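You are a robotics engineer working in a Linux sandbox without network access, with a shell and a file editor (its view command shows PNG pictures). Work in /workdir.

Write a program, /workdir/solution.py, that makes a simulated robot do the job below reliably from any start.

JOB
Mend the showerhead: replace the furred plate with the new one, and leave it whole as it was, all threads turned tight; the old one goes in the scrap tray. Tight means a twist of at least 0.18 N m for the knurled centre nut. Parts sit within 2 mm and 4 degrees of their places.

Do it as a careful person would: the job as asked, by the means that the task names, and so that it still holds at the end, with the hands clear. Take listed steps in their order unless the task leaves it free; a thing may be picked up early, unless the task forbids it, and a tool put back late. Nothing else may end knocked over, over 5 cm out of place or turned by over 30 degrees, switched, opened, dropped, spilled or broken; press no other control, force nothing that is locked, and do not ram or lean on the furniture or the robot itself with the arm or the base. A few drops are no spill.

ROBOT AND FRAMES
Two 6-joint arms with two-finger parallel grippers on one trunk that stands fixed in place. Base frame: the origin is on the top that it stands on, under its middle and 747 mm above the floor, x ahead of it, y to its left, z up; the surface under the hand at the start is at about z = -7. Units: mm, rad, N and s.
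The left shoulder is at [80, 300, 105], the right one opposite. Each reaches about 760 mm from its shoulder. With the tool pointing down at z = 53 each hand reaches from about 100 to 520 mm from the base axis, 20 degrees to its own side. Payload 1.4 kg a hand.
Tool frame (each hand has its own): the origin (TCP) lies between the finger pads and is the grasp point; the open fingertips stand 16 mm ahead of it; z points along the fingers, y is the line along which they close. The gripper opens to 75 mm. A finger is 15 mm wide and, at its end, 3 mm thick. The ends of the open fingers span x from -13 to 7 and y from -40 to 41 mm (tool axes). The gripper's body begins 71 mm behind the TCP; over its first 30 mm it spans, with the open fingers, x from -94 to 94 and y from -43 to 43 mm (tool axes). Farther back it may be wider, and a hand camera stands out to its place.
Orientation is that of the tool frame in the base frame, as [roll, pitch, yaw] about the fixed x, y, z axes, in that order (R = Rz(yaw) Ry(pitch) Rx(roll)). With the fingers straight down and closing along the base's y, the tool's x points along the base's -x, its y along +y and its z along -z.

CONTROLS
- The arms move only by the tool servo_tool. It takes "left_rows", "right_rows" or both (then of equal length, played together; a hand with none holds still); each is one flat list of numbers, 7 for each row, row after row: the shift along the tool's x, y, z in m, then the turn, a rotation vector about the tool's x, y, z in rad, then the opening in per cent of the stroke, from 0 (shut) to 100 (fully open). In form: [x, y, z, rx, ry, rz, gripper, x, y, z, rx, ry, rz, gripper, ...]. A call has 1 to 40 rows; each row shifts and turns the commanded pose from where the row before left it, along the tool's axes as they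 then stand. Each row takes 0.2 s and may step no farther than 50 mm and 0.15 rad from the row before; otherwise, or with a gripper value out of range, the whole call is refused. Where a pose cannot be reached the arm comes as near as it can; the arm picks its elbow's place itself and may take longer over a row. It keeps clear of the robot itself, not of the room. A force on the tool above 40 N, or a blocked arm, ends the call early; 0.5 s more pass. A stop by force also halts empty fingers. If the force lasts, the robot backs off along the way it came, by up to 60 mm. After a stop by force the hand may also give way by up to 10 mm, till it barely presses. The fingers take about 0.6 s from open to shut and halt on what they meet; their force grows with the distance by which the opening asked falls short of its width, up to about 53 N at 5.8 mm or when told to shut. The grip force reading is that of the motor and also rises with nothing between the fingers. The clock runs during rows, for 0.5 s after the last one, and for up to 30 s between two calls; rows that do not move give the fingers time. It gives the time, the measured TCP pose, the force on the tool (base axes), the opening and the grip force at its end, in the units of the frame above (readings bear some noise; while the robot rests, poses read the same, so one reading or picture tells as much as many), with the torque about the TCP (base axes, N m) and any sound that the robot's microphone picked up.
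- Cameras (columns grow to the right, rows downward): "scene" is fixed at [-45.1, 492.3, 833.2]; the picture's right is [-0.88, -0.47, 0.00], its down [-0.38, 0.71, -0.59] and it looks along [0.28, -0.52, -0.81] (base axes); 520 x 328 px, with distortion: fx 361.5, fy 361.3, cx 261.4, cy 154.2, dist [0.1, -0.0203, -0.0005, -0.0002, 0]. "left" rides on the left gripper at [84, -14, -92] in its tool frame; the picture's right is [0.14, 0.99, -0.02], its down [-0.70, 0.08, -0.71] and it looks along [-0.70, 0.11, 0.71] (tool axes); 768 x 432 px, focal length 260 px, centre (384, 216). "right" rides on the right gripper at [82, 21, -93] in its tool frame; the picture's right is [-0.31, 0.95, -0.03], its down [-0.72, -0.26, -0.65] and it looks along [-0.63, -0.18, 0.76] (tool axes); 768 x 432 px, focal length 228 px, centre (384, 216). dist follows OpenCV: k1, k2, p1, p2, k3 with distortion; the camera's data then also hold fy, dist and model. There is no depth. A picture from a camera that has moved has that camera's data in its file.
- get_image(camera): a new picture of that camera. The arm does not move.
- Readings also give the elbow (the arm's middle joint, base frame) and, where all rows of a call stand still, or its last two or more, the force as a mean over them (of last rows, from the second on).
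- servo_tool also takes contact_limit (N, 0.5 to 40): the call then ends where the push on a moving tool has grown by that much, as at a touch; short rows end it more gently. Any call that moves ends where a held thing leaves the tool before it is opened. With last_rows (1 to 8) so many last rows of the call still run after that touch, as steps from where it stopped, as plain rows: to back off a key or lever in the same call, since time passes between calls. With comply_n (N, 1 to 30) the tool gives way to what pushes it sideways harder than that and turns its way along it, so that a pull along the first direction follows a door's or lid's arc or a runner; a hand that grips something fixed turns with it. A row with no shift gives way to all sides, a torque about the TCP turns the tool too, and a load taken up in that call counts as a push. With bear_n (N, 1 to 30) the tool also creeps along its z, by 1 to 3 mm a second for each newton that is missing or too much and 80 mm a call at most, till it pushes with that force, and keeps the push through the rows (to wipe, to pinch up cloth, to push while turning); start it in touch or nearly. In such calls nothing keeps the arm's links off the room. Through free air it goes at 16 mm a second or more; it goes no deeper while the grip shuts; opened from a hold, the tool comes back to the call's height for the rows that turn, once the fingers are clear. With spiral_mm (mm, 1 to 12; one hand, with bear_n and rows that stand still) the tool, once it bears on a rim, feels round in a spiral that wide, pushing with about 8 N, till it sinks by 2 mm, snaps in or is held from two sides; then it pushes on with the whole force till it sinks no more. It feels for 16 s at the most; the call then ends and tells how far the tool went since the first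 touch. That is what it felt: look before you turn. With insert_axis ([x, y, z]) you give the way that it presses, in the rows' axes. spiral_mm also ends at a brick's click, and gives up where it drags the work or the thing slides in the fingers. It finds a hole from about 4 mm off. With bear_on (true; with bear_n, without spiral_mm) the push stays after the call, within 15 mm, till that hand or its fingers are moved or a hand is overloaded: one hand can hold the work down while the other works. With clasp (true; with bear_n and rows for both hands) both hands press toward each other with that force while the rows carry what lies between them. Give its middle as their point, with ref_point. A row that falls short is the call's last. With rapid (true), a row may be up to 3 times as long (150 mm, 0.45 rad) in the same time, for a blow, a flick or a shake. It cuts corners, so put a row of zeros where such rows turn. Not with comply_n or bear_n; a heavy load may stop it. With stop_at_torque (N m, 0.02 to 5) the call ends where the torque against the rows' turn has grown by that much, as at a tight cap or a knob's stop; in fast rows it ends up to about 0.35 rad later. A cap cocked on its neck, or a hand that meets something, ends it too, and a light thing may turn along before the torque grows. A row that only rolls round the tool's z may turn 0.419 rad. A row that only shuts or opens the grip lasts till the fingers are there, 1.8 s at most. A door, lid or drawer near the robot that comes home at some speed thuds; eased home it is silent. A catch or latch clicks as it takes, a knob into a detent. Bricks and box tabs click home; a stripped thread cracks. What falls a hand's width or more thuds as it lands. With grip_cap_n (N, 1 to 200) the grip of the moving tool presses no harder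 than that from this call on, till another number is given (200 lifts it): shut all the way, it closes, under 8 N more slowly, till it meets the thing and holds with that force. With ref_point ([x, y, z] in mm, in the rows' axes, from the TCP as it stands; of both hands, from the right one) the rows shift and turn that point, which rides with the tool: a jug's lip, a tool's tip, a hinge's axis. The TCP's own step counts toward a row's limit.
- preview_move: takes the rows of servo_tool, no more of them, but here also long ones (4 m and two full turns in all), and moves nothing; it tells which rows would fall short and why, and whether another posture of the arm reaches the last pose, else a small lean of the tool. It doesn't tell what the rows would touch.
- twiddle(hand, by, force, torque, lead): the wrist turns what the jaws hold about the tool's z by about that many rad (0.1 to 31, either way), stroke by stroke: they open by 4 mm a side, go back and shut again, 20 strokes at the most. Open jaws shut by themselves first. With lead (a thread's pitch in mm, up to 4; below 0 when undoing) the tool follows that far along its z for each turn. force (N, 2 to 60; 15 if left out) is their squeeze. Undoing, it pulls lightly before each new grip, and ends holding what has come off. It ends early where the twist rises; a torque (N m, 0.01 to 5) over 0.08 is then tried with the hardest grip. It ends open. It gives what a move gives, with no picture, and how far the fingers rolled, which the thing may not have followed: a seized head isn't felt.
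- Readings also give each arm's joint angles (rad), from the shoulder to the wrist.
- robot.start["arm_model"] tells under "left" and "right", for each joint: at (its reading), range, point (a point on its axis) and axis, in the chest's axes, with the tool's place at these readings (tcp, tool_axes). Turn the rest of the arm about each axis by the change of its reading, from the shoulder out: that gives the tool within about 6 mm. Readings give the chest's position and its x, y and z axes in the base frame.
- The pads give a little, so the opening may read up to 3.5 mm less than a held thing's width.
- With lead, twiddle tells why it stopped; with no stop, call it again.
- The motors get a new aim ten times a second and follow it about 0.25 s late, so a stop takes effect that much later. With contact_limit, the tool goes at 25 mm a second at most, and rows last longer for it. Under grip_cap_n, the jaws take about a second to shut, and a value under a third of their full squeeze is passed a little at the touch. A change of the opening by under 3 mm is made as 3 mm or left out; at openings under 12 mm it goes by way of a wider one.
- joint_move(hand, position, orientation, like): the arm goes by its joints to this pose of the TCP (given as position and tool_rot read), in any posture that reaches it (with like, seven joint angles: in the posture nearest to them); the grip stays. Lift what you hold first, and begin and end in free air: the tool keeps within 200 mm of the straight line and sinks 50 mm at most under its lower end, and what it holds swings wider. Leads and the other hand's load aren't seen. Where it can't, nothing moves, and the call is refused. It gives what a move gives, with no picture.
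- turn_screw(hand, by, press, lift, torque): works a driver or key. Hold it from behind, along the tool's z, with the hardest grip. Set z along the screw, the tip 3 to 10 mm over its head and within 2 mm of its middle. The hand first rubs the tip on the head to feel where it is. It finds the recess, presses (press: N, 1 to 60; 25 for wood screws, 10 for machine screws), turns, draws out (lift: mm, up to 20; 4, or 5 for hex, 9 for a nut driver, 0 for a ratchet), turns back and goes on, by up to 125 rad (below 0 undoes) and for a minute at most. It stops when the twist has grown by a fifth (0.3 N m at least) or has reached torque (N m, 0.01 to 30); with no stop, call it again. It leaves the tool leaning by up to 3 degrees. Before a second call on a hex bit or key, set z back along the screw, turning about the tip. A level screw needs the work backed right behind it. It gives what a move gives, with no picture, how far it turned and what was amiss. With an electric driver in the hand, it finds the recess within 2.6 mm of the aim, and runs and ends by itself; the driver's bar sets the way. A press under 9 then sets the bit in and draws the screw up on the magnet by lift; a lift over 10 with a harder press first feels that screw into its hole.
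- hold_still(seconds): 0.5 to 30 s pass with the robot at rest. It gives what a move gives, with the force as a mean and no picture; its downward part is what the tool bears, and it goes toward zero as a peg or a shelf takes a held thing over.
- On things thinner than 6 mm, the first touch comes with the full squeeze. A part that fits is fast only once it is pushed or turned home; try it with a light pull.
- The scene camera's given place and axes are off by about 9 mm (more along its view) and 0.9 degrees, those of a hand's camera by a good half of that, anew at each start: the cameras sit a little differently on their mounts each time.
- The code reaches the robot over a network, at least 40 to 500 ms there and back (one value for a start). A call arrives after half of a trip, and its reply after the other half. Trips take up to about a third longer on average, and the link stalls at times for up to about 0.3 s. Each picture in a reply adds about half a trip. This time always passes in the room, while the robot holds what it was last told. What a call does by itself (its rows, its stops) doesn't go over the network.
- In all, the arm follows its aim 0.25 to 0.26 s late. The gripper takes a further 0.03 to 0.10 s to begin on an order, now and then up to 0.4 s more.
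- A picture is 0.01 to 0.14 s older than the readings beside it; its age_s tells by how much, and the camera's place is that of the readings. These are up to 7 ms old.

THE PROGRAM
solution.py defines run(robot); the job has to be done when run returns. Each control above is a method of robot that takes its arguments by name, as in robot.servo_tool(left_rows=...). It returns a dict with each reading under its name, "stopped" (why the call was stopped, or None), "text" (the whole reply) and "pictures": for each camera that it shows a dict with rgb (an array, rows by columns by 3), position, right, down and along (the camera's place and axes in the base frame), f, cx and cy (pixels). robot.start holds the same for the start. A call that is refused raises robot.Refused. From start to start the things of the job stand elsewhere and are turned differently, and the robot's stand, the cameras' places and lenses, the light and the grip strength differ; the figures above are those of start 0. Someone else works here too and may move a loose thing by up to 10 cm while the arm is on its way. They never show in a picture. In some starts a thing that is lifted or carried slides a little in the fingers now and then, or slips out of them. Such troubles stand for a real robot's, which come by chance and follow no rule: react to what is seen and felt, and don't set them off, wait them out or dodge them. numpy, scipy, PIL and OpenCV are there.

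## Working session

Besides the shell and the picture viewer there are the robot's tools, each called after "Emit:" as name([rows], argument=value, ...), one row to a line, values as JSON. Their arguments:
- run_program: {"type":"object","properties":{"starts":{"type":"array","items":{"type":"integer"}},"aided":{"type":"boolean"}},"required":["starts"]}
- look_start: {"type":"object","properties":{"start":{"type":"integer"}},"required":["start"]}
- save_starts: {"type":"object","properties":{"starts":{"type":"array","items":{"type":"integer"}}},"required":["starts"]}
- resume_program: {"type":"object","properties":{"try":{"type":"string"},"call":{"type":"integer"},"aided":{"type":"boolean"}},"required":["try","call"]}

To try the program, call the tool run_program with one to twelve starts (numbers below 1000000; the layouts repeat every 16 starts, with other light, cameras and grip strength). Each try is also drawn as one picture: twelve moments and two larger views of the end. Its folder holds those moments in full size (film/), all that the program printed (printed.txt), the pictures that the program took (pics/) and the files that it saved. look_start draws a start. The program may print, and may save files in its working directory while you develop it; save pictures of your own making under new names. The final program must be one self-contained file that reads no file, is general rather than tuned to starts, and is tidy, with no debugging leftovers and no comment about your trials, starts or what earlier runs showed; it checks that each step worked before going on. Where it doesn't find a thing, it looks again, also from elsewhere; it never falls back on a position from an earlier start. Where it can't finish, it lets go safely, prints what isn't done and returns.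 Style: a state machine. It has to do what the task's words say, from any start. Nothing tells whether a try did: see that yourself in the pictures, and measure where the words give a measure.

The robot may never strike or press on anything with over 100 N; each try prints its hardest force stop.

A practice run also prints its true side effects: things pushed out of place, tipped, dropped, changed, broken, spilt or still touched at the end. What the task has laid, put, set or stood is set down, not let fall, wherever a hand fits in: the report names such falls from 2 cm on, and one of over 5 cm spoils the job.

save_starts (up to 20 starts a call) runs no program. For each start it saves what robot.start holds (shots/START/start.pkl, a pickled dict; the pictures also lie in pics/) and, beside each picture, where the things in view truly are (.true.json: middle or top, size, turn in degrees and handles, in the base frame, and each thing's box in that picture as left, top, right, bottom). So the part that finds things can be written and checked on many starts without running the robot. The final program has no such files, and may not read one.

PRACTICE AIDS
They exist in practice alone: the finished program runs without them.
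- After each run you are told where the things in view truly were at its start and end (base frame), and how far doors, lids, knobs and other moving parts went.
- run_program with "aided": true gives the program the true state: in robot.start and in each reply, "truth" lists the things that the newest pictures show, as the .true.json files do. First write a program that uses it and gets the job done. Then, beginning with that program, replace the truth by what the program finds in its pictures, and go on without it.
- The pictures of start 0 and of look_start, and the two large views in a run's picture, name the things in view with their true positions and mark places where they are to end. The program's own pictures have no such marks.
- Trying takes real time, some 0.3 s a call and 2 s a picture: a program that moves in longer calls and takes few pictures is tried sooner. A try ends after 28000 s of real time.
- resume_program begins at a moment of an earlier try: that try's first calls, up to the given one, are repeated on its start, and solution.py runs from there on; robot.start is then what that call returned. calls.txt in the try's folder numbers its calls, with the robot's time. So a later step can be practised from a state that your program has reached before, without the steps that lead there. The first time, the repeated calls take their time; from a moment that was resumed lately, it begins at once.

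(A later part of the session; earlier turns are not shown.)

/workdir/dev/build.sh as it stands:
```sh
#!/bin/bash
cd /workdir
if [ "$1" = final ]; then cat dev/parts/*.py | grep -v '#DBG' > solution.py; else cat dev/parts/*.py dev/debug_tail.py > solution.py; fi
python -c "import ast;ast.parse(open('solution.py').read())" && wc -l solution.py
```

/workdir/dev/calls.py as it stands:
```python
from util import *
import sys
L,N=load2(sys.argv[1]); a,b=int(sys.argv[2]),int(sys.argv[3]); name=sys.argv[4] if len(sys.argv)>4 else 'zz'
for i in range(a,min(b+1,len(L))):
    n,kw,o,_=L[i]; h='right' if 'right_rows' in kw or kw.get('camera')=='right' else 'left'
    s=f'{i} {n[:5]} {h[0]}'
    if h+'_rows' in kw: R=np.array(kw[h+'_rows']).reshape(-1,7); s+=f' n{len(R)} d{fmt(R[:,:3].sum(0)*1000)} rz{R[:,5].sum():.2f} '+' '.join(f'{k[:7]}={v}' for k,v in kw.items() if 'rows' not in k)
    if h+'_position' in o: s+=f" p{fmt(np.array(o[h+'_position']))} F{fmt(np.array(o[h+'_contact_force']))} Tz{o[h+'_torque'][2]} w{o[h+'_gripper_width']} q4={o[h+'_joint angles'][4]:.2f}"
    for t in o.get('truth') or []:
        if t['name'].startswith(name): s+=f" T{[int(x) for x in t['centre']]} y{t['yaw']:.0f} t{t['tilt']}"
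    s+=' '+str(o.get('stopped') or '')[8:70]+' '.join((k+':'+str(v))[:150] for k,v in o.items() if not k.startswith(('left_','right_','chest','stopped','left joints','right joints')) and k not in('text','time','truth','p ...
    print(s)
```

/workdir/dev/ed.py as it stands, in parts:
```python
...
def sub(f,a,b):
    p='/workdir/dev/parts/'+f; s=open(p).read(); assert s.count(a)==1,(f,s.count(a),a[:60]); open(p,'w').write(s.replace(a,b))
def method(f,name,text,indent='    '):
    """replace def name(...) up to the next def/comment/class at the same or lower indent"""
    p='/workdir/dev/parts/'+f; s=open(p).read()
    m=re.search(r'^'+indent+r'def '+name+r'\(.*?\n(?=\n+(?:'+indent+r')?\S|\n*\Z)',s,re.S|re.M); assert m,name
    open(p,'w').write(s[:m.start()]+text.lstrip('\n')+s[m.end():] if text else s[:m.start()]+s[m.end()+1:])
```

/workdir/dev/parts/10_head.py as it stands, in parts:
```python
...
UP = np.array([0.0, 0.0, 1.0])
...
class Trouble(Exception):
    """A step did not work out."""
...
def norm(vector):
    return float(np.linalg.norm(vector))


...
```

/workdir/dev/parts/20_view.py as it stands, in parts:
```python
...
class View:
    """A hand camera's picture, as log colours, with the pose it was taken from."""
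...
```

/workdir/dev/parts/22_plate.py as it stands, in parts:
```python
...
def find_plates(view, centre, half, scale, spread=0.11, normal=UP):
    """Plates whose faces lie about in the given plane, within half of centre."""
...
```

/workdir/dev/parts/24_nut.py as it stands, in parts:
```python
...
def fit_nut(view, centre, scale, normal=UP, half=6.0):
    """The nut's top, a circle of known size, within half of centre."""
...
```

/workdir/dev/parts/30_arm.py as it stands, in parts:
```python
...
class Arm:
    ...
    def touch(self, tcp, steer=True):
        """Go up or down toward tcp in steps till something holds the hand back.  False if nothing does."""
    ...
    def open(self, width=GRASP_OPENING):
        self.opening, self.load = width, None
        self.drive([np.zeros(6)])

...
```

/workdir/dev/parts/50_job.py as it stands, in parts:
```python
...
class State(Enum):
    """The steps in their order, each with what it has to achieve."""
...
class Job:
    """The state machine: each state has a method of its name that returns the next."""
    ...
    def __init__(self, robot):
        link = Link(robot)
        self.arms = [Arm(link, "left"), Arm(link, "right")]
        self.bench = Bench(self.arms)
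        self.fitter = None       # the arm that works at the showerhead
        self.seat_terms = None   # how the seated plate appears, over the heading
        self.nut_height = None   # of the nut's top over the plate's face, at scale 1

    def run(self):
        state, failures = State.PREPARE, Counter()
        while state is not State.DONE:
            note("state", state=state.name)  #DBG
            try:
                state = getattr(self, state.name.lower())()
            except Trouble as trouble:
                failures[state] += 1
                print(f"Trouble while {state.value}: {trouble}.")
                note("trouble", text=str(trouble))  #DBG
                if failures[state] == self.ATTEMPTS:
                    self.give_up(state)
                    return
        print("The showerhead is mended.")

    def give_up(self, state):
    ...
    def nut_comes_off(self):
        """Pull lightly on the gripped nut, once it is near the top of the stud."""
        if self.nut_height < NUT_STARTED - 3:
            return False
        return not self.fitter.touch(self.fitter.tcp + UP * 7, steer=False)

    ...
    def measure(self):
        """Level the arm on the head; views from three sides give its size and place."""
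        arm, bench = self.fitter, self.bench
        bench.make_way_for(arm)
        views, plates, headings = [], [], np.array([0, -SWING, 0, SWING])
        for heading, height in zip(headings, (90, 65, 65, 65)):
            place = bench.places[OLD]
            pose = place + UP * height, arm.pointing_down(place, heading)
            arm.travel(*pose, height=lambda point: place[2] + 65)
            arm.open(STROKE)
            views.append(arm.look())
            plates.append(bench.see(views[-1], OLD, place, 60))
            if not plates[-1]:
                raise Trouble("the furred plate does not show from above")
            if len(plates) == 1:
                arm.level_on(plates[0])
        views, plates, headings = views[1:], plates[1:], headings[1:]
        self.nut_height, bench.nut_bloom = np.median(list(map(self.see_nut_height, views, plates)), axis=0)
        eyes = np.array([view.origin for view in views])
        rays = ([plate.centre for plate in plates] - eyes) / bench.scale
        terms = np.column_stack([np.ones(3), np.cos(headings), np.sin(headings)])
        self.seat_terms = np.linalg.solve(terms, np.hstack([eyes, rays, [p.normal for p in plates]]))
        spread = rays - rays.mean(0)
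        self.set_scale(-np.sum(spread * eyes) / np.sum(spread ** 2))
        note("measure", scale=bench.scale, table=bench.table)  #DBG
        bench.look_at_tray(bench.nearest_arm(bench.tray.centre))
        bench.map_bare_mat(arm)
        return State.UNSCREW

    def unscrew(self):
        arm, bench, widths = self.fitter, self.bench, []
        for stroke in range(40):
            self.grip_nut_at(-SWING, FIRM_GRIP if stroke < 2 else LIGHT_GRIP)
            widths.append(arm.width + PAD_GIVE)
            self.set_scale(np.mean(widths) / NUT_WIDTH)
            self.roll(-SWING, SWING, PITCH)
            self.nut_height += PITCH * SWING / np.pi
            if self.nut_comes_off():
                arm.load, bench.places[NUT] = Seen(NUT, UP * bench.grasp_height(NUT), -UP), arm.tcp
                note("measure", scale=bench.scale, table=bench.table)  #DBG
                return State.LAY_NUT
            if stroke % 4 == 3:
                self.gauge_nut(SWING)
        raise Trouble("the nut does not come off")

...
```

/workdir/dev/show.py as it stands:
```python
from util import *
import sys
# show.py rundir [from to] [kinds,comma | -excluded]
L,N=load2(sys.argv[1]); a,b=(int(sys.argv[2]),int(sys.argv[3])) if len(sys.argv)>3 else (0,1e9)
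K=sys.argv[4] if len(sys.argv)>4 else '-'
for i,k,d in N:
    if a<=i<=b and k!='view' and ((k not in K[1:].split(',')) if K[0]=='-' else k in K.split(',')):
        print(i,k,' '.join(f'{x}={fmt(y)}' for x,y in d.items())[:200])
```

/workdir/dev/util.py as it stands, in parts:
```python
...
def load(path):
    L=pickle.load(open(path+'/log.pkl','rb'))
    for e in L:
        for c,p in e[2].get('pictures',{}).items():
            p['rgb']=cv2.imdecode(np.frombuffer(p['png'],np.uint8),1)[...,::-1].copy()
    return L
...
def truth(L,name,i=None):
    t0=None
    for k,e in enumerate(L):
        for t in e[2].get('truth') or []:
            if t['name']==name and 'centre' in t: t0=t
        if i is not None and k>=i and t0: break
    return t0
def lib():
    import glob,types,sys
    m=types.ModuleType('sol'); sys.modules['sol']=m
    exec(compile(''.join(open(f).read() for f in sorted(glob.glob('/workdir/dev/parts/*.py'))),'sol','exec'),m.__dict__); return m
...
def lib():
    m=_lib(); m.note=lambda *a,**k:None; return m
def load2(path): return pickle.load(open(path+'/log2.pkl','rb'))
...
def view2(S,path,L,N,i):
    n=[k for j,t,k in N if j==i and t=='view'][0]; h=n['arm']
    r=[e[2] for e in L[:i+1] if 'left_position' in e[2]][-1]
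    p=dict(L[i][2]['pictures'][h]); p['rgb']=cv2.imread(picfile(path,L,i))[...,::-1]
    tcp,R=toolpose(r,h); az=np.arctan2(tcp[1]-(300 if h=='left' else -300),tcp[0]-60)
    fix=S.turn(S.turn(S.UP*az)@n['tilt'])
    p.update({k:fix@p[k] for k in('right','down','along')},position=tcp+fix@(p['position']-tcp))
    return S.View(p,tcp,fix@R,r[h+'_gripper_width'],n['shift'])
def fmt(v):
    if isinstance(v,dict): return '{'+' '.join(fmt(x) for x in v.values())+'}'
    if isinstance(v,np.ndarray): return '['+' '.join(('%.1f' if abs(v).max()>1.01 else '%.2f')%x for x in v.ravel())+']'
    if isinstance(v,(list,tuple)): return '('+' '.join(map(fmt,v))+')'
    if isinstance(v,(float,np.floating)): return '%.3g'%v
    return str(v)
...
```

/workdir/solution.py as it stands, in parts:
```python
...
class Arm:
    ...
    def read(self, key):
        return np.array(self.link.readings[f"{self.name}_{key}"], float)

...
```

Emit:
run_program(starts=[112,113], aided=true)

```text
start 112: the program ran to its end; ended at 992 s after 497 calls; force stops 0; side effects: none; picture: runs/017_start112/film.png
truly, at the start (base frame, mm): new plate middle [214.0, 308.0, 3.0], turned -82.0 degrees; knurled centre nut middle [253.0, 119.0, 77.0], turned -91.0 degrees; furred plate middle [253.0, 119.0, 58.0], turned -83.0 degrees; scrap tray top [239.0, -238.0, -3.0], turned -117.0 degrees; scrap tray middle [239.0, -238.0, 5.0], turned -117.0 degrees; polishing cloth middle [657.0, -396.0, 3.0], turned -89.0 degrees; leaflet middle [548.0, 10.0, 136.0], turned -92.0 degrees; cream cleaner middle [496.0, 650.0, 95.0], turned -58.0 degrees; cream cleaner flip lid middle [496.0, 650.0, 202.0], turned to -0.0 degrees (shut 0.0, open 150.0)
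truly, at the end (base frame, mm): new plate middle [253.0, 120.0, 58.0], turned -81.0 degrees; knurled centre nut middle [253.0, 119.0, 76.0], turned -39.0 degrees; furred plate middle [239.0, -243.0, 7.0], turned 98.0 degrees; scrap tray top [239.0, -238.0, -3.0], turned -117.0 degrees; scrap tray middle [239.0, -238.0, 5.0], turned -117.0 degrees; cream cleaner flip lid middle [496.0, 650.0, 202.0], turned to -0.0 degrees (shut 0.0, open 150.0); cream cleaner middle [496.0, 650.0, 95.0], turned -58.0 degrees
truly, parts that move: cream cleaner flip lid turns from 0 (shut) to 150 (open) degrees: -0 at the start, -0 to -0 on the way, -0 at the end
The showerhead is mended.

start 113: the program ran to its end; ended at 682 s after 426 calls; force stops 0; side effects: none; picture: runs/017_start113/film.png
truly, at the start (base frame, mm): new plate middle [252.0, 413.0, 8.0], turned 167.0 degrees; knurled centre nut middle [290.0, 218.0, 83.0], turned -159.0 degrees; furred plate middle [290.0, 218.0, 64.0], turned -76.0 degrees; scrap tray top [393.0, -83.0, 2.0], turned -96.0 degrees; scrap tray middle [393.0, -83.0, 11.0], turned -96.0 degrees; cream cleaner middle [496.0, 795.0, 96.0], turned -105.0 degrees; cream cleaner flip lid middle [495.0, 795.0, 198.0], turned to -0.0 degrees (shut 0.0, open 150.0); polishing cloth middle [759.0, -240.0, 8.0], turned -82.0 degrees
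truly, at the end (base frame, mm): new plate middle [290.0, 218.0, 64.0], turned -162.0 degrees; knurled centre nut middle [290.0, 218.0, 82.0], turned -47.0 degrees; furred plate middle [397.0, -95.0, 12.0], turned 125.0 degrees; scrap tray top [393.0, -83.0, 2.0], turned -96.0 degrees; scrap tray middle [393.0, -83.0, 11.0], turned -96.0 degrees
truly, parts that move: cream cleaner flip lid turns from 0 (shut) to 150 (open) degrees: -0 at the start, -0 to -0 on the way, -0 at the end
The showerhead is mended.
```

```bash
cd /workdir && python dev/summ.py 017 | cut -c1-260; python dev/show.py runs/017_start112 0 999 state; cat runs/016_start112/pics/409_left.json | head -c 900
```

```text
112: s 0.989/0.984 tab -6/0.993 tab -8 wn 32.32 hub (25.7 26 25.3) lay (-1 4 1) tau[-2.4 -1.8 0.2] in[-0.01 0.01 -0.04] on[-0.3 -1.3 -2.7] sta[-0.7 1.1 -3.1] tq(0.17 0.4) nh 30.2>28.7 room(60 51)
113: s 1.011/1.014 tab -4/1.013 tab -3 wn 33.00 hub (27.1 27.1 27.1) lay (0 5 1) tau[-1.5 -1.2 0.1] in[0.88 -0.19 -0.83] on[0.8 -0.6 -5.8] sta[3.1 -2.1 -9.0] tq(0.11 0.09 0.2 0.29 0.32 0.48) nh 30.4>28.8 room(60 60)
0 state state=PREPARE
25 state state=SURVEY
51 state state=MEASURE
82 state state=UNSCREW
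191 state state=LAY_NUT
206 state state=TAKE_OLD
225 state state=SCRAP_OLD
238 state state=TAKE_OLD
256 state state=SCRAP_OLD
279 state state=TAKE_NEW
300 state state=FIT_NEW
327 state state=TAKE_NUT
343 state state=START_NUT
368 state state=TIGHTEN
487 state state=CHECK
{"position": [191.4, 59.5, 188.9], "right": [-0.7887, 0.6148, 0.0024], "down": [0.4823, 0.6161, 0.6228], "along": [0.3815, 0.4923, -0.7824], "f": 265.1, "cx": 384.0, "cy": 216.0, "age_s": 0.041}
```

```bash
cd /workdir && python dev/calls.py runs/017_start112 340 375 knu | cut -c1-210; python dev/show.py runs/017_start112 340 375
```

```text
340 get_i l T[330, 255, 1] y-57 t0 
341 servo l n1 d[-0.20 -0.88 0.36] rz0.01  p[329.3 255.4 9.6] F[-1.00 -0.20 0.40] Tz0.05 w55.9 q4=0.88 T[330, 255, 1] y-57 t0 
342 servo l n2 d[0.00 0.00 0.00] rz0.00 grip_ca=22.0 p[329.3 255.5 9.5] F[-1.4 0.0 1.7] Tz0.04 w32.0 q4=0.88 T[330, 255, 1] y-57 t0 
343 get_i l T[330, 255, 1] y-57 t0 
344 servo l n24 d[100.3 -114.0 -105.7] rz-0.82  p[255.6 119.4 111.8] F[2.7 -1.1 1.2] Tz-0.02 w32.0 q4=1.27 T[256, 121, 102] y-10 t1 
345 get_i l T[256, 121, 102] y-10 t1 
346 servo l n1 d[1.7 1.0 5.5] rz-0.01  p[252.6 118.5 106.1] F[3.8 -1.2 -0.1] Tz-0.06 w32.0 q4=1.24 T[253, 120, 96] y-9 t0 
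347 servo l n1 d[-1.2 -0.1 -0.2] rz0.01  p[253.6 118.9 105.8] F[2.4 -0.4 0.5] Tz-0.03 w32.0 q4=1.24 T[254, 120, 96] y-9 t0 
348 get_i l T[254, 120, 96] y-9 t0 
349 servo l n1 d[-0.4 0.1 3.3] rz0.00  p[255.0 119.3 103.5] F[3.7 -2.9 1.7] Tz0.01 w32.0 q4=1.22 T[254, 120, 94] y-10 t0 
350 servo l n1 d[0.96 0.66 1.00] rz-0.00  p[254.2 119.2 103.0] F[0.9 -1.8 0.1] Tz-0.02 w32.0 q4=1.22 T[254, 120, 93] y-10 t0 
351 get_i l T[254, 120, 93] y-10 t0 
352 servo l n1 d[-0.2 0.4 3.3] rz-0.01  p[253.3 120.0 99.1] F[1.3 -1.2 0.7] Tz-0.02 w32.0 q4=1.21 T[253, 120, 90] y-10 t0 
353 servo l n1 d[-0.40 -0.78 -0.55] rz-0.00  p[253.6 120.4 99.1] F[1.00 -1.00 0.90] Tz0.01 w32.0 q4=1.21 T[253, 120, 90] y-10 t0 
354 servo l n1 d[0.08 -0.91 -0.55] rz-0.00  p[253.6 120.3 99.2] F[-1.0 -0.1 -1.1] Tz0.01 w32.0 q4=1.21 T[253, 120, 90] y-10 t0 
355 servo l n1 d[-0.0 -0.6 4.0] rz0.00  p[255.7 118.0 99.2] F[1.9 -0.6 0.5] Tz-0.02 w32.0 q4=1.20 T[255, 119, 90] y-9 t1 
356 servo l n1 d[0.1 1.3 4.0] rz0.00  p[253.9 118.5 95.1] F[-1.3 0.0 0.2] Tz0.01 w32.0 q4=1.19 T[253, 119, 86] y-10 t2 
357 servo l n1 d[-0.6 0.4 4.0] rz0.00  p[254.4 118.7 93.8] F[0.8 -0.1 3.8] Tz0.04 w32.0 q4=1.19 T[253, 119, 85] y-10 t0 
358 servo l n1 d[-0.3 0.5 4.0] rz0.00  p[253.8 118.2 93.8] F[2.9 -0.3 10.5] Tz0.03 w32.0 q4=1.18 T[253, 119, 85] y-10 t0 
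359 servo l n1 d[0.0 -0.0 -5.0] rz0.00  p[253.8 118.3 94.0] F[-0.7 1.0 3.6] Tz-0.03 w32.0 q4=1.19 T[253, 119, 85] y-10 t0 
360 get_i l T[253, 119, 85] y-10 t0 
361 servo l n20 d[1.6 -1.7 -1.0] rz2.81 bear_n=4 p[253.4 120.7 93.6] F[1.2 -0.9 5.9] Tz0.06 w32.0 q4=1.18 T[253, 119, 84] y-169 t0 
362 servo l n1 d[-0.1 0.0 -4.0] rz0.00  p[253.3 120.8 93.8] F[0.2 1.0 2.2] Tz0.04 w32.0 q4=1.18 T[253, 119, 84] y-169 t0 
363 servo l n1 d[-0.1 0.0 -4.0] rz0.00  p[253.1 121.1 94.0] F[1.4 0.4 0.0] Tz0.06 w32.0 q4=1.19 T[253, 119, 84] y-169 t0 
364 servo l n1 d[-0.1 0.0 -4.0] rz0.00  p[252.8 121.4 93.8] F[-0.4 2.9 -3.9] Tz0.05 w32.0 q4=1.19 T[253, 119, 84] y-169 t0 
365 servo l n1 d[-0.1 0.0 -4.0] rz0.00  p[252.7 121.7 94.0] F[-0.3 4.3 -8.0] Tz0.08 w32.0 q4=1.19 T[253, 119, 84] y-169 t0 
366 servo l n1 d[0.1 -0.0 5.0] rz0.00  p[252.9 121.4 93.8] F[0.3 2.9 -3.9] Tz0.04 w32.0 q4=1.19 T[253, 119, 84] y-169 t0 
367 get_i l T[253, 119, 84] y-169 t0 
368 servo l n1 d[0.00 0.00 0.00] rz0.00  p[253.8 121.0 93.7] F[1.6 -1.9 0.5] Tz0.0 w55.9 q4=1.19 T[253, 119, 84] y-169 t0 
369 servo l n1 d[0.00 0.00 0.00] rz0.00  p[253.8 121.0 93.7] F[2.2 -1.7 0.4] Tz-0.02 w55.9 q4=1.19 T[253, 119, 84] y-169 t0 
370 servo l n20 d[-1.3 1.9 1.0] rz-2.80  p[253.3 118.4 96.0] F[4.3 -2.2 2.0] Tz-0.03 w55.9 q4=1.22 T[253, 119, 84] y-169 t0 
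371 servo l n1 d[-2.3 0.0 2.5] rz-0.01  p[255.3 120.9 93.8] F[2.4 -2.5 1.6] Tz-0.02 w55.9 q4=1.19 T[253, 119, 84] y-169 t0 
372 servo l n1 d[0.79 -0.70 0.35] rz0.00  p[255.2 120.8 93.8] F[2.0 -2.3 0.1] Tz-0.04 w55.9 q4=1.19 T[253, 119, 84] y-169 t0 
373 servo l n1 d[0.65 -0.68 0.35] rz0.00  p[255.9 119.3 94.0] F[0.70 -0.80 0.30] Tz0.02 w55.9 q4=1.18 T[253, 119, 84] y-169 t0 
374 servo l n1 d[0.29 0.94 0.54] rz0.00  p[255.7 119.3 93.9] F[1.0 -1.1 1.5] Tz0.0 w55.9 q4=1.18 T[253, 119, 84] y-169 t0 
375 servo l n1 d[0.13 0.82 0.44] rz0.00  p[254.8 119.9 92.7] F[1.6 -0.9 0.6] Tz-0.01 w55.9 q4=1.18 T[253, 119, 84] y-169 t0 
340 see name=nut seen={nut [329.6 254.8 7.5] [0.00 0.00 1.00] 0.76} near=[329.5 255.3 8.6]
342 grip name=nut width=32 force=22
343 load load={nut [-0.7 -0.1 2.3] [-0.00 0.00 -1.00] 1} q=0.62
343 state state=START_NUT
345 load load={nut [-1.2 -0.1 2.9] [-0.00 0.00 -1.00] 1} q=0.664
345 seat d=((new plate [-0.38 0.02 -0.41] 0.00181))
348 load load={nut [-1.4 0.0 2.9] [-0.00 -0.00 -1.00] 1} q=0.703
348 seat d=((new plate [-0.20 0.25 -0.29] 0.00302))
351 load load={nut [-1.2 0.0 3.0] [-0.00 -0.00 -1.00] 1} q=0.703
351 seat d=((new plate [-0.16 0.42 -0.21] 0.00373))
359 on err=[-0.3 -1.3 -2.7]
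360 seat d=((new plate [0.02 0.46 -0.43] 0.00382))
360 nutheight height=37.1 ratio=0.997 q=0.714
361 started err=[-0.7 1.1 -3.1]
367 seat d=((new plate [-0.9 1.4 -0.5] 0.00845))
367 nutheight height=38.4 ratio=0.981 q=0.571
368 state state=TIGHTEN
```

```bash
cd /workdir && cat > dev/an112.py <<'EOF'
from util import *
import json
S=lib()
for n in (391,395,399,409,411,413):
    p=json.load(open(f'runs/016_start112/pics/{n}_left.json')); p={k:np.array(v) if isinstance(v,list) else v for k,v in p.items()}
    p['rgb']=cv2.imread(f'runs/016_start112/pics/{n}_left.png')[...,::-1]
    v=S.View(p,p['position']+p['along']*120,np.eye(3),32,np.zeros(3))
    s=.993
    c=p['position']+p['along']*((p['position'][2]-55)/-p['along'][2])
    pl=S.find_plates(v,c,60,s)[0]
    g=pl.centre+pl.normal*(41+{391:20,395:10,399:6}.get(n,0))
    nut=S.fit_nut(v,g,s,pl.normal,half=12)
    ex=(pl.centre-v.origin); ex-=pl.normal*(ex@pl.normal); ex/=S.norm(ex); ey=np.cross(pl.normal,ex); A=np.c_[ex,ey,pl.normal]
    d=(nut.centre-pl.centre)@A; e=(v.origin-pl.centre)@A
    at=lambda h:(e+(d-e)*(h-e[2])/(d[2]-e[2]))[:2]
    print(n,'cam',p['position'],'plate',pl.centre,pl.normal*57.3,'nut',d,'at41',at(41.0),'range %.1f'%S.norm(d-e),'q%.2f'%nut.quality)
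EOF
python dev/an112.py
```

```text
391 cam [196.8  59.3 208. ] plate [258.57 121.23  55.59] [ 0.13  0.24 57.3 ] nut [ 4.78 -2.53 55.66] at41 [18.91 -2.91] range 133.9 q0.71
395 cam [192.1  58.5 200.4] plate [259.63 121.72  55.69] [-0.03  0.38 57.3 ] nut [ 0.4   0.05 49.61] at41 [8.9  0.05] range 133.1 q0.71
399 cam [192.   58.8 195.2] plate [259.64 121.61  55.88] [ 0.09  0.33 57.3 ] nut [ 0.51  0.66 44.29] at41 [3.76 0.68] range 133.0 q0.73
409 cam [191.4  59.5 188.9] plate [258.75 120.35  55.74] [ 0.13  0.38 57.3 ] nut [ 1.78  1.33 38.14] at41 [-1.04  1.29] range 132.8 q0.70
411 cam [193.9  53.  187.3] plate [258.7  120.47  55.79] [-0.32  0.13 57.3 ] nut [-9.34 -5.8  42.18] at41 [-8.23 -5.87] range 122.8 q0.71
413 cam [288.6 199.4 186.1] plate [248.51 115.98  56.14] [ 0.89  0.77 57.29] nut [-5.66 -2.35 41.87] at41 [-4.84 -2.37] range 123.3 q0.71
```

```bash
cd /workdir && python dev/calls.py runs/015_start14 226 240 fur | cut -c1-260; python dev/show.py runs/015_start14 205 250 -load | cut -c1-170; sed -n 335,362p runs/016_start113/calls.txt | tr '\n' ';'; ls runs/016_start113/pics/*.png | tail -32 | xargs -n1 basename | tr '\n' ' '
```

```text
226 get_i r T[140, -86, 4] y147 t0 
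227 servo r n1 d[-0.32 0.81 0.08] rz-0.00  p[137.7 -79.2 17.2] F[0.9 -1.3 3.6] Tz-0.02 w56.0 q4=0.85 T[140, -86, 4] y147 t0 
228 servo r n2 d[0.00 0.00 0.00] rz0.00 grip_ca=22.0 p[137.0 -78.7 16.9] F[-0.6 -2.9 2.7] Tz-0.03 w26.2 q4=0.85 T[139, -86, 4] y147 t0 
229 get_i r T[139, -86, 4] y147 t0 
230 previ r n5 d[168.5 -219.8 3.4] rz1.24  T[139, -86, 4] y147 t0 every row is in reach:
231 servo r n27 d[36.4 -251.7 -45.0] rz1.24  p[144.4 -92.0 100.2] F[-1.1 0.1 0.0] Tz-0.01 w0.0 q4=1.20 T[140, -88, 4] y142 t0 in row 7 (right hand): the held thing left the tool; the comma
232 previ r n5 d[17.3 3.8 89.6] rz-0.04  T[140, -88, 4] y142 t0 every row is in reach:
233 servo r n4 d[-8.1 11.5 28.1] rz-0.04  p[137.8 -80.8 74.1] F[0.7 0.4 2.3] Tz-0.02 w0.0 q4=1.07 T[140, -88, 4] y142 t0 
234 servo r n1 d[0.00 0.00 0.00] rz0.00  p[137.4 -81.2 72.7] F[-0.90 -0.90 0.50] Tz0.0 w56.2 q4=1.07 T[140, -88, 4] y142 t0 
235 get_i r T[140, -88, 4] y142 t0 
236 servo r n2 d[0.3 0.3 32.2] rz0.00  p[137.9 -77.9 42.3] F[0.2 0.1 1.3] Tz0.03 w56.2 q4=0.95 T[140, -88, 4] y142 t0 
237 servo r n1 d[2.4 -0.5 1.7] rz-0.00  p[137.2 -80.7 39.3] F[-0.8 -1.8 0.5] Tz-0.06 w56.2 q4=0.95 T[140, -88, 4] y142 t0 
238 get_i r T[140, -88, 4] y142 t0 
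239 servo r n2 d[0.5 -0.4 22.5] rz-0.00  p[137.9 -79.4 19.2] F[-0.5 -1.7 1.5] Tz-0.03 w56.2 q4=0.86 T[140, -88, 4] y142 t0 
240 servo r n1 d[1.4 -0.2 2.3] rz0.00  p[137.5 -80.9 17.1] F[0.8 2.3 2.2] Tz-0.08 w56.2 q4=0.85 T[140, -88, 4] y142 t0 
208 see name=furred plate seen=None near=[138.6 11.1 -1.5]
212 see name=furred plate seen=None near=[227.5 414.8 -1.4]
214 see name=furred plate seen=None near=[255.8 261.1 -1.4]
216 see name=furred plate seen={furred plate [135.1 -84.9 -3.3] [0.00 0.01 1.00] 0.778} near=[183.6 145.5 -1.4]
216 trouble text=the furred plate is not where it was
216 state state=TAKE_OLD
221 see name=furred plate seen={furred plate [138.9 -79.1 -2.2] [-0.00 0.00 1.00] 0.958} near=[135.1 -84.9 -3.3]
223 see name=furred plate seen={furred plate [137.5 -78.8 -1.6] [-0.00 0.00 1.00] 0.917} near=[138.9 -79.1 -2.2]
226 see name=furred plate seen={furred plate [137.2 -78.8 -1.4] [-0.00 0.01 1.00] 0.778} near=[137.5 -78.8 -1.6]
228 grip name=furred plate width=26.2 force=22
229 state state=SCRAP_OLD
231 trouble text=the furred plate slipped out of the fingers
231 state state=SCRAP_OLD
231 state state=TAKE_OLD
235 see name=furred plate seen={furred plate [137.6 -80.3 -2.0] [0.00 0.00 1.00] 0.944} near=[137.2 -78.8 -1.4]
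238 see name=furred plate seen={furred plate [137.6 -80.8 -1.7] [0.00 0.01 1.00] 0.931} near=[137.6 -80.3 -2.0]
241 see name=furred plate seen={furred plate [137.6 -80.7 -1.2] [0.00 0.00 1.00] 0.75} near=[137.6 -80.8 -1.7]
243 grip name=furred plate width=25.8 force=22
244 state state=SCRAP_OLD
247 tray tray={[265.5 -298.5 17.6] 142 0.436 0.331}
335 492.6 s servo_tool;336 493.4 s servo_tool;337 494.1 s servo_tool;338 494.9 s servo_tool;339 495.7 s servo_tool;340 495.8 s get_image;341 496.9 s servo_tool;342 497.7 s servo_tool;343 502.4 s servo_tool;344 503.1 s servo_tool;345 503.9 s servo_tool;346 506.1 s servo_tool;347 511.1 s servo_tool;348 512.1 s servo_tool;349 516.7 s servo_tool;350 517.5 s servo_tool;351 518.3 s servo_tool;352 519.1 s servo_tool;353 519.9 s servo_tool;354 522.3 s servo_tool;355 527.7 s servo_tool;356 528.7 s servo_tool;357 533.4 s servo_tool;358 534.2 s servo_tool;359 536.4 s servo_tool;360 541.0 s servo_tool;361 542.0 s servo_tool;362 546.6 s servo_tool;238_right.png 240_right.png 245_right.png 249_right.png 253_right.png 254_right.png 272_right.png 278_left.png 280_left.png 282_left.png 285_left.png 287_left.png 311_left.png 315_left.png 319_left.png 322_left.png 330_left.png 333_left.png 338_left.png 341_left.png 347_left.png 354_left.png 356_left.png 360_left.png 363_left.png 373_left.png 381_left.png 409_left.png 433_left.png 455_left.png 485_left.png 490_right.png 
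```

```bash
cd /workdir && cat > dev/an_start.py <<'EOF'
from util import *
import glob,sys
S=lib()
for d in sorted(sum((glob.glob(f'runs/{r}_*') for r in sys.argv[1:]),[])):
    L,N=load2(d)
    sc=[k['scale'] for j,t,k in N if t=='measure']
    if not sc: continue
    s=sc[-1]; bloom=np.median([k['ratio'] for j,t,k in N if t=='nutheight'][:3])
    zend=truth(L,'knurled centre nut')['centre']
    for j,t,k in N:
        if t in('on','started') or (t=='spiral' and any(tt=='on' and jj<j for jj,tt,_ in N)):
            i=next(x for x in range(j+1,len(L)) if L[x][0]=='get_image')
            v=view2(S,d,L,N,i)
            pl=S.find_plates(v,v.tcp-S.UP*40,30,s)
            if not pl: continue
            pl=pl[0]
            nut=S.fit_nut(v,pl.centre+pl.normal*39*s,s*bloom,pl.normal,half=12)
            ex=(pl.centre-v.origin); ex-=pl.normal*(ex@pl.normal); ex/=S.norm(ex); ey=np.cross(pl.normal,ex); A=np.c_[ex,ey,pl.normal]
            dd=(nut.centre-pl.centre)@A
            T=truth(L,'knurled centre nut',i)
            print(d[5:],t[:3],'vis',fmt(dd/[1,1,s]),'true',fmt((np.array(T['centre'])-zend)@A),'tilt',T['tilt'],'s%.2f'%s)
EOF
python dev/an_start.py 014 015 017
```

```text
014_start1 on vis [0.2 -0.1 40.8] true [2.0 0.8 11.0] tilt 1 s1.01
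014_start1 sta vis [-0.6 0.9 35.7] true [0.0 -0.1 6.0] tilt 0 s1.01
014_start2 on vis [0.4 -0.0 41.0] true [2.3 0.2 9.0] tilt 2 s0.92
014_start2 on vis [-0.2 -0.1 41.4] true [2.3 0.2 9.0] tilt 3 s0.92
014_start2 on vis [-0.1 0.1 40.7] true [1.4 -0.4 9.0] tilt 2 s0.92
014_start2 sta vis [-0.5 -0.8 36.0] true [0.0 0.0 6.0] tilt 0 s0.92
014_start3 on vis [0.5 -0.7 35.6] true [0.0 -0.1 7.0] tilt 0 s1.01
014_start3 sta vis [-0.2 0.7 34.7] true [-0.1 -0.1 6.0] tilt 0 s1.01
014_start5 on vis [0.0 -1.0 37.1] true [0.1 -0.1 8.0] tilt 0 s0.93
014_start5 sta vis [0.7 0.9 36.7] true [-0.0 0.0 7.0] tilt 0 s0.93
014_start6 on vis [0.7 0.2 37.2] true [-0.0 0.0 9.0] tilt 0 s1.05
014_start6 sta vis [-0.4 0.1 36.4] true [0.2 0.1 8.0] tilt 0 s1.05
014_start7 on vis [0.1 -0.9 36.3] true [-0.0 -0.2 7.0] tilt 0 s1.04
014_start7 sta vis [-0.8 1.0 36.1] true [-0.0 0.0 6.0] tilt 0 s1.04
015_start10 on vis [-0.0 -0.9 37.6] true [0.1 0.0 8.0] tilt 0 s1.01
015_start10 sta vis [-0.0 0.9 37.4] true [-0.0 0.0 7.0] tilt 0 s1.01
015_start11 on vis [-0.5 -0.9 36.3] true [0.1 -0.1 7.0] tilt 0 s0.96
015_start11 sta vis [0.2 0.6 35.7] true [0.0 -0.0 6.0] tilt 0 s0.96
015_start12 on vis [-0.0 -0.2 38.1] true [0.1 -0.0 10.0] tilt 0 s1.07
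015_start12 sta vis [-0.0 0.2 37.6] true [0.0 -0.0 9.0] tilt 0 s1.07
015_start13 on vis [0.5 0.9 35.6] true [-0.0 -0.1 7.0] tilt 0 s0.99
015_start13 sta vis [0.0 -0.7 34.8] true [0.1 -0.0 6.0] tilt 0 s0.99
015_start14 on vis [-0.4 -0.9 36.3] true [-0.0 -0.0 7.0] tilt 0 s1.00
015_start14 sta vis [0.7 0.8 35.7] true [0.0 0.0 7.0] tilt 0 s1.00
015_start15 on vis [0.1 -1.8 39.0] true [0.4 -2.3 9.0] tilt 0 s0.95
015_start15 sta vis [-0.4 -0.5 34.8] true [0.0 -0.0 5.0] tilt 0 s0.95
015_start25 on vis [2.1 -0.9 39.8] true [2.9 0.1 10.0] tilt 1 s1.09
015_start25 spi vis [0.1 1.0 36.9] true [0.1 0.1 8.0] tilt 0 s1.09
015_start25 sta vis [0.1 1.0 36.9] true [0.1 0.1 8.0] tilt 0 s1.09
015_start41 on vis [0.2 -0.4 37.2] true [0.0 0.1 8.0] tilt 0 s1.08
015_start41 sta vis [-0.0 0.4 36.5] true [0.1 -0.1 8.0] tilt 0 s1.08
015_start8 on vis [-0.3 -0.9 35.5] true [0.1 0.0 6.0] tilt 0 s0.93
015_start8 sta vis [0.1 0.9 35.4] true [-0.0 -0.1 5.0] tilt 0 s0.93
015_start9 on vis [-0.7 0.5 41.7] true [2.4 1.9 11.0] tilt 3 s1.08
015_start9 spi vis [0.1 1.0 37.5] true [0.0 0.0 8.0] tilt 0 s1.08
015_start9 sta vis [0.1 1.0 37.5] true [0.0 0.0 8.0] tilt 0 s1.08
017_start112 on vis [-0.8 -0.9 37.9] true [0.1 -0.0 9.0] tilt 0 s0.99
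017_start112 sta vis [0.7 0.9 37.7] true [0.1 -0.0 8.0] tilt 0 s0.99
017_start113 on vis [-0.2 -0.9 35.1] true [-0.0 -0.0 7.0] tilt 0 s1.01
017_start113 sta vis [0.9 0.9 34.5] true [0.0 0.0 6.0] tilt 0 s1.01
```

```bash
cd /workdir
cat > dev/debug_tail.py <<'EOF'


import pickle, copy, traceback, dataclasses, zlib
LOG, NOTES, SNAPS, JOBS, RESUME = [], [], [], [], None
def _plain(v):
    return (type(v).__name__, dataclasses.asdict(v)) if dataclasses.is_dataclass(v) else ('Arm', v.name) if isinstance(v, Arm) else ('', v)
def _snap(job):
    f = lambda o, skip: {k: _plain(v) for k, v in vars(o).items() if k not in skip}
    return zlib.compress(pickle.dumps([f(job, ('arms', 'bench')), f(job.bench, ('arms', 'cells'))] + [f(a, ('link', 'chain')) for a in job.arms] + [f(a.chain, ()) for a in job.arms]))
def _restore(job, blob):
    for o, d in zip([job, job.bench, *job.arms, *[a.chain for a in job.arms]], pickle.loads(zlib.decompress(blob))):
        for k, (t, v) in d.items():
            setattr(o, k, v if not t else [a for a in job.arms if a.name == v][0] if t == 'Arm' else globals()[t](**v))
def note(kind, **kw):
    NOTES.append((len(LOG) - 1, kind, {k: (dataclasses.asdict(v) if dataclasses.is_dataclass(v) else copy.deepcopy(v)) for k, v in kw.items()}))
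    if kind == 'state':
        SNAPS.append((kw['state'], sum(e[0] not in ('start', 'preview_move') for e in LOG), _snap(JOBS[0])))
def _strip(r):
    return {k: ({c: {a: b for a, b in p.items() if a != 'rgb'} for c, p in v.items()} if k == 'pictures' else v) for k, v in r.items()}
def true(prefix):
    for e in LOG[::-1]:
        for t in e[2].get('truth') or []:
            if t['name'].startswith(prefix) and 'centre' in t: return t
class Spy:
    def __init__(s, robot):
        s.r, s.start, s.Refused = robot, robot.start, robot.Refused
        LOG.append(('start', {}, _strip(robot.start), ''))
    def __getattr__(s, name):
        def f(**kw):
            o = getattr(s.r, name)(**kw); LOG.append((name, kw, _strip(o), '')); return o
        return f
def experiment(job):
    job.run()
def run(robot):
    try:
        job = Job(Spy(robot)); JOBS.append(job)
        if RESUME: _restore(job, RESUME[1]); job.state = State[RESUME[0]]
        experiment(job)
    except Exception: print(traceback.format_exc()[-700:])
    finally:
        pickle.dump((LOG, NOTES), open('log2.pkl', 'wb')); pickle.dump(SNAPS, open('snaps.pkl', 'wb'))
EOF
cat > dev/res.py <<'EOF'
import sys,pickle,os
d=sys.argv[1]; st,k=(sys.argv[2].split(':')+['0'])[:2]
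s=[x for x in pickle.load(open(f'runs/{d}/snaps.pkl','rb')) if x[0]==st][int(k)]
os.system('dev/build.sh >/dev/null')
with open('solution.py','a') as f:
    f.write(f'\nRESUME=({st!r},{s[2]!r})\n')
    for e in sys.argv[3:]: f.write(open(e).read())
print('resume',d,'call',s[1])
EOF
cd dev && python - <<'EOF'
from ed import *
import inspect; print(inspect.getsource(sub)[:400])
sub('50_job.py','''        self.fitter = None       # the arm''','''        self.state = State.PREPARE
        self.fitter = None       # the arm''')
method('50_job.py','run','''    def run(self):
        failures = Counter()
        while self.state is not State.DONE:
            note("state", state=self.state.name)  #DBG
            try:
                self.state = getattr(self, self.state.name.lower())()
            except Trouble as trouble:
                failures[self.state] += 1
                print(f"Trouble while {self.state.value}: {trouble}.")
                note("trouble", text=str(trouble))  #DBG
                if failures[self.state] == self.ATTEMPTS:
                    self.give_up(self.state)
                    return
        print("The showerhead is mended.")
''','    ')
EOF
cd ..; cat dev/ed.py; sed -n 22,55p dev/parts/50_job.py
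python - <<'EOF'
import pickle
L,N=pickle.load(open('/workdir/runs/017_start112/log2.pkl','rb'))
print(sum(e[0] not in('start','preview_move') for e in L),len(L))
EOF
cut -d' ' -f4- runs/017_start112/calls.txt | sort | uniq -c
```

```text
def sub(f,a,b):
    p='/workdir/dev/parts/'+f; s=open(p).read(); assert s.count(a)==1,(f,s.count(a),a[:60]); open(p,'w').write(s.replace(a,b))

import re
def sub(f,a,b):
    p='/workdir/dev/parts/'+f; s=open(p).read(); assert s.count(a)==1,(f,s.count(a),a[:60]); open(p,'w').write(s.replace(a,b))
def method(f,name,text,indent='    '):
    """replace def name(...) up to the next def/comment/class at the same or lower indent"""
    p='/workdir/dev/parts/'+f; s=open(p).read()
    m=re.search(r'^'+indent+r'def '+name+r'\(.*?\n(?=\n+(?:'+indent+r')?\S|\n*\Z)',s,re.S|re.M); assert m,name
    open(p,'w').write(s[:m.start()]+text.lstrip('\n')+s[m.end():] if text else s[:m.start()]+s[m.end()+1:])
    """The state machine: each state has a method of its name that returns the next."""
    ATTEMPTS = 6

    def __init__(self, robot):
        link = Link(robot)
        self.arms = [Arm(link, "left"), Arm(link, "right")]
        self.bench = Bench(self.arms)
        self.state = State.PREPARE
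        self.fitter = None       # the arm that works at the showerhead
        self.seat_terms = None   # how the seated plate appears, over the heading
        self.nut_height = None   # of the nut's top over the plate's face, at scale 1

    def run(self):
        failures = Counter()
        while self.state is not State.DONE:
            note("state", state=self.state.name)  #DBG
            try:
                self.state = getattr(self, self.state.name.lower())()
            except Trouble as trouble:
                failures[self.state] += 1
                print(f"Trouble while {self.state.value}: {trouble}.")
                note("trouble", text=str(trouble))  #DBG
                if failures[self.state] == self.ATTEMPTS:
                    self.give_up(self.state)
                    return
        print("The showerhead is mended.")

    def give_up(self, state):
        states = list(State)
        print("Not done:", "; ".join(step.value for step in states[states.index(state):-1]))
        for arm in self.arms:
            try:
                if arm.load:
                    arm.touch(np.r_[arm.tcp[:2], self.bench.table])
484 498
     70 get_image
     13 preview_move
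    414 servo_tool
```

```bash
cd /workdir && sed -i "s/sum(e\[0\] not in ('start', 'preview_move') for e in LOG)/len(LOG) - 1/" dev/debug_tail.py && cd dev && python - <<'EOF'
from ed import *
sub('50_job.py','''        if self.nut_comes_off():
            raise Trouble("the thread did not catch")''','''        if not arm.touch(arm.tcp + UP * 7, steer=False):
            raise Trouble("the thread did not catch")''')
sub('50_job.py','''                note("measure", scale=bench.scale, table=bench.table)  #DBG
                return State.LAY_NUT''','''                note("measure", scale=bench.scale, table=bench.table)  #DBG
                note("off", height=self.nut_height)  #DBG
                return State.LAY_NUT''')
EOF
cd ..; dev/build.sh
```

```text
1260 solution.py
```

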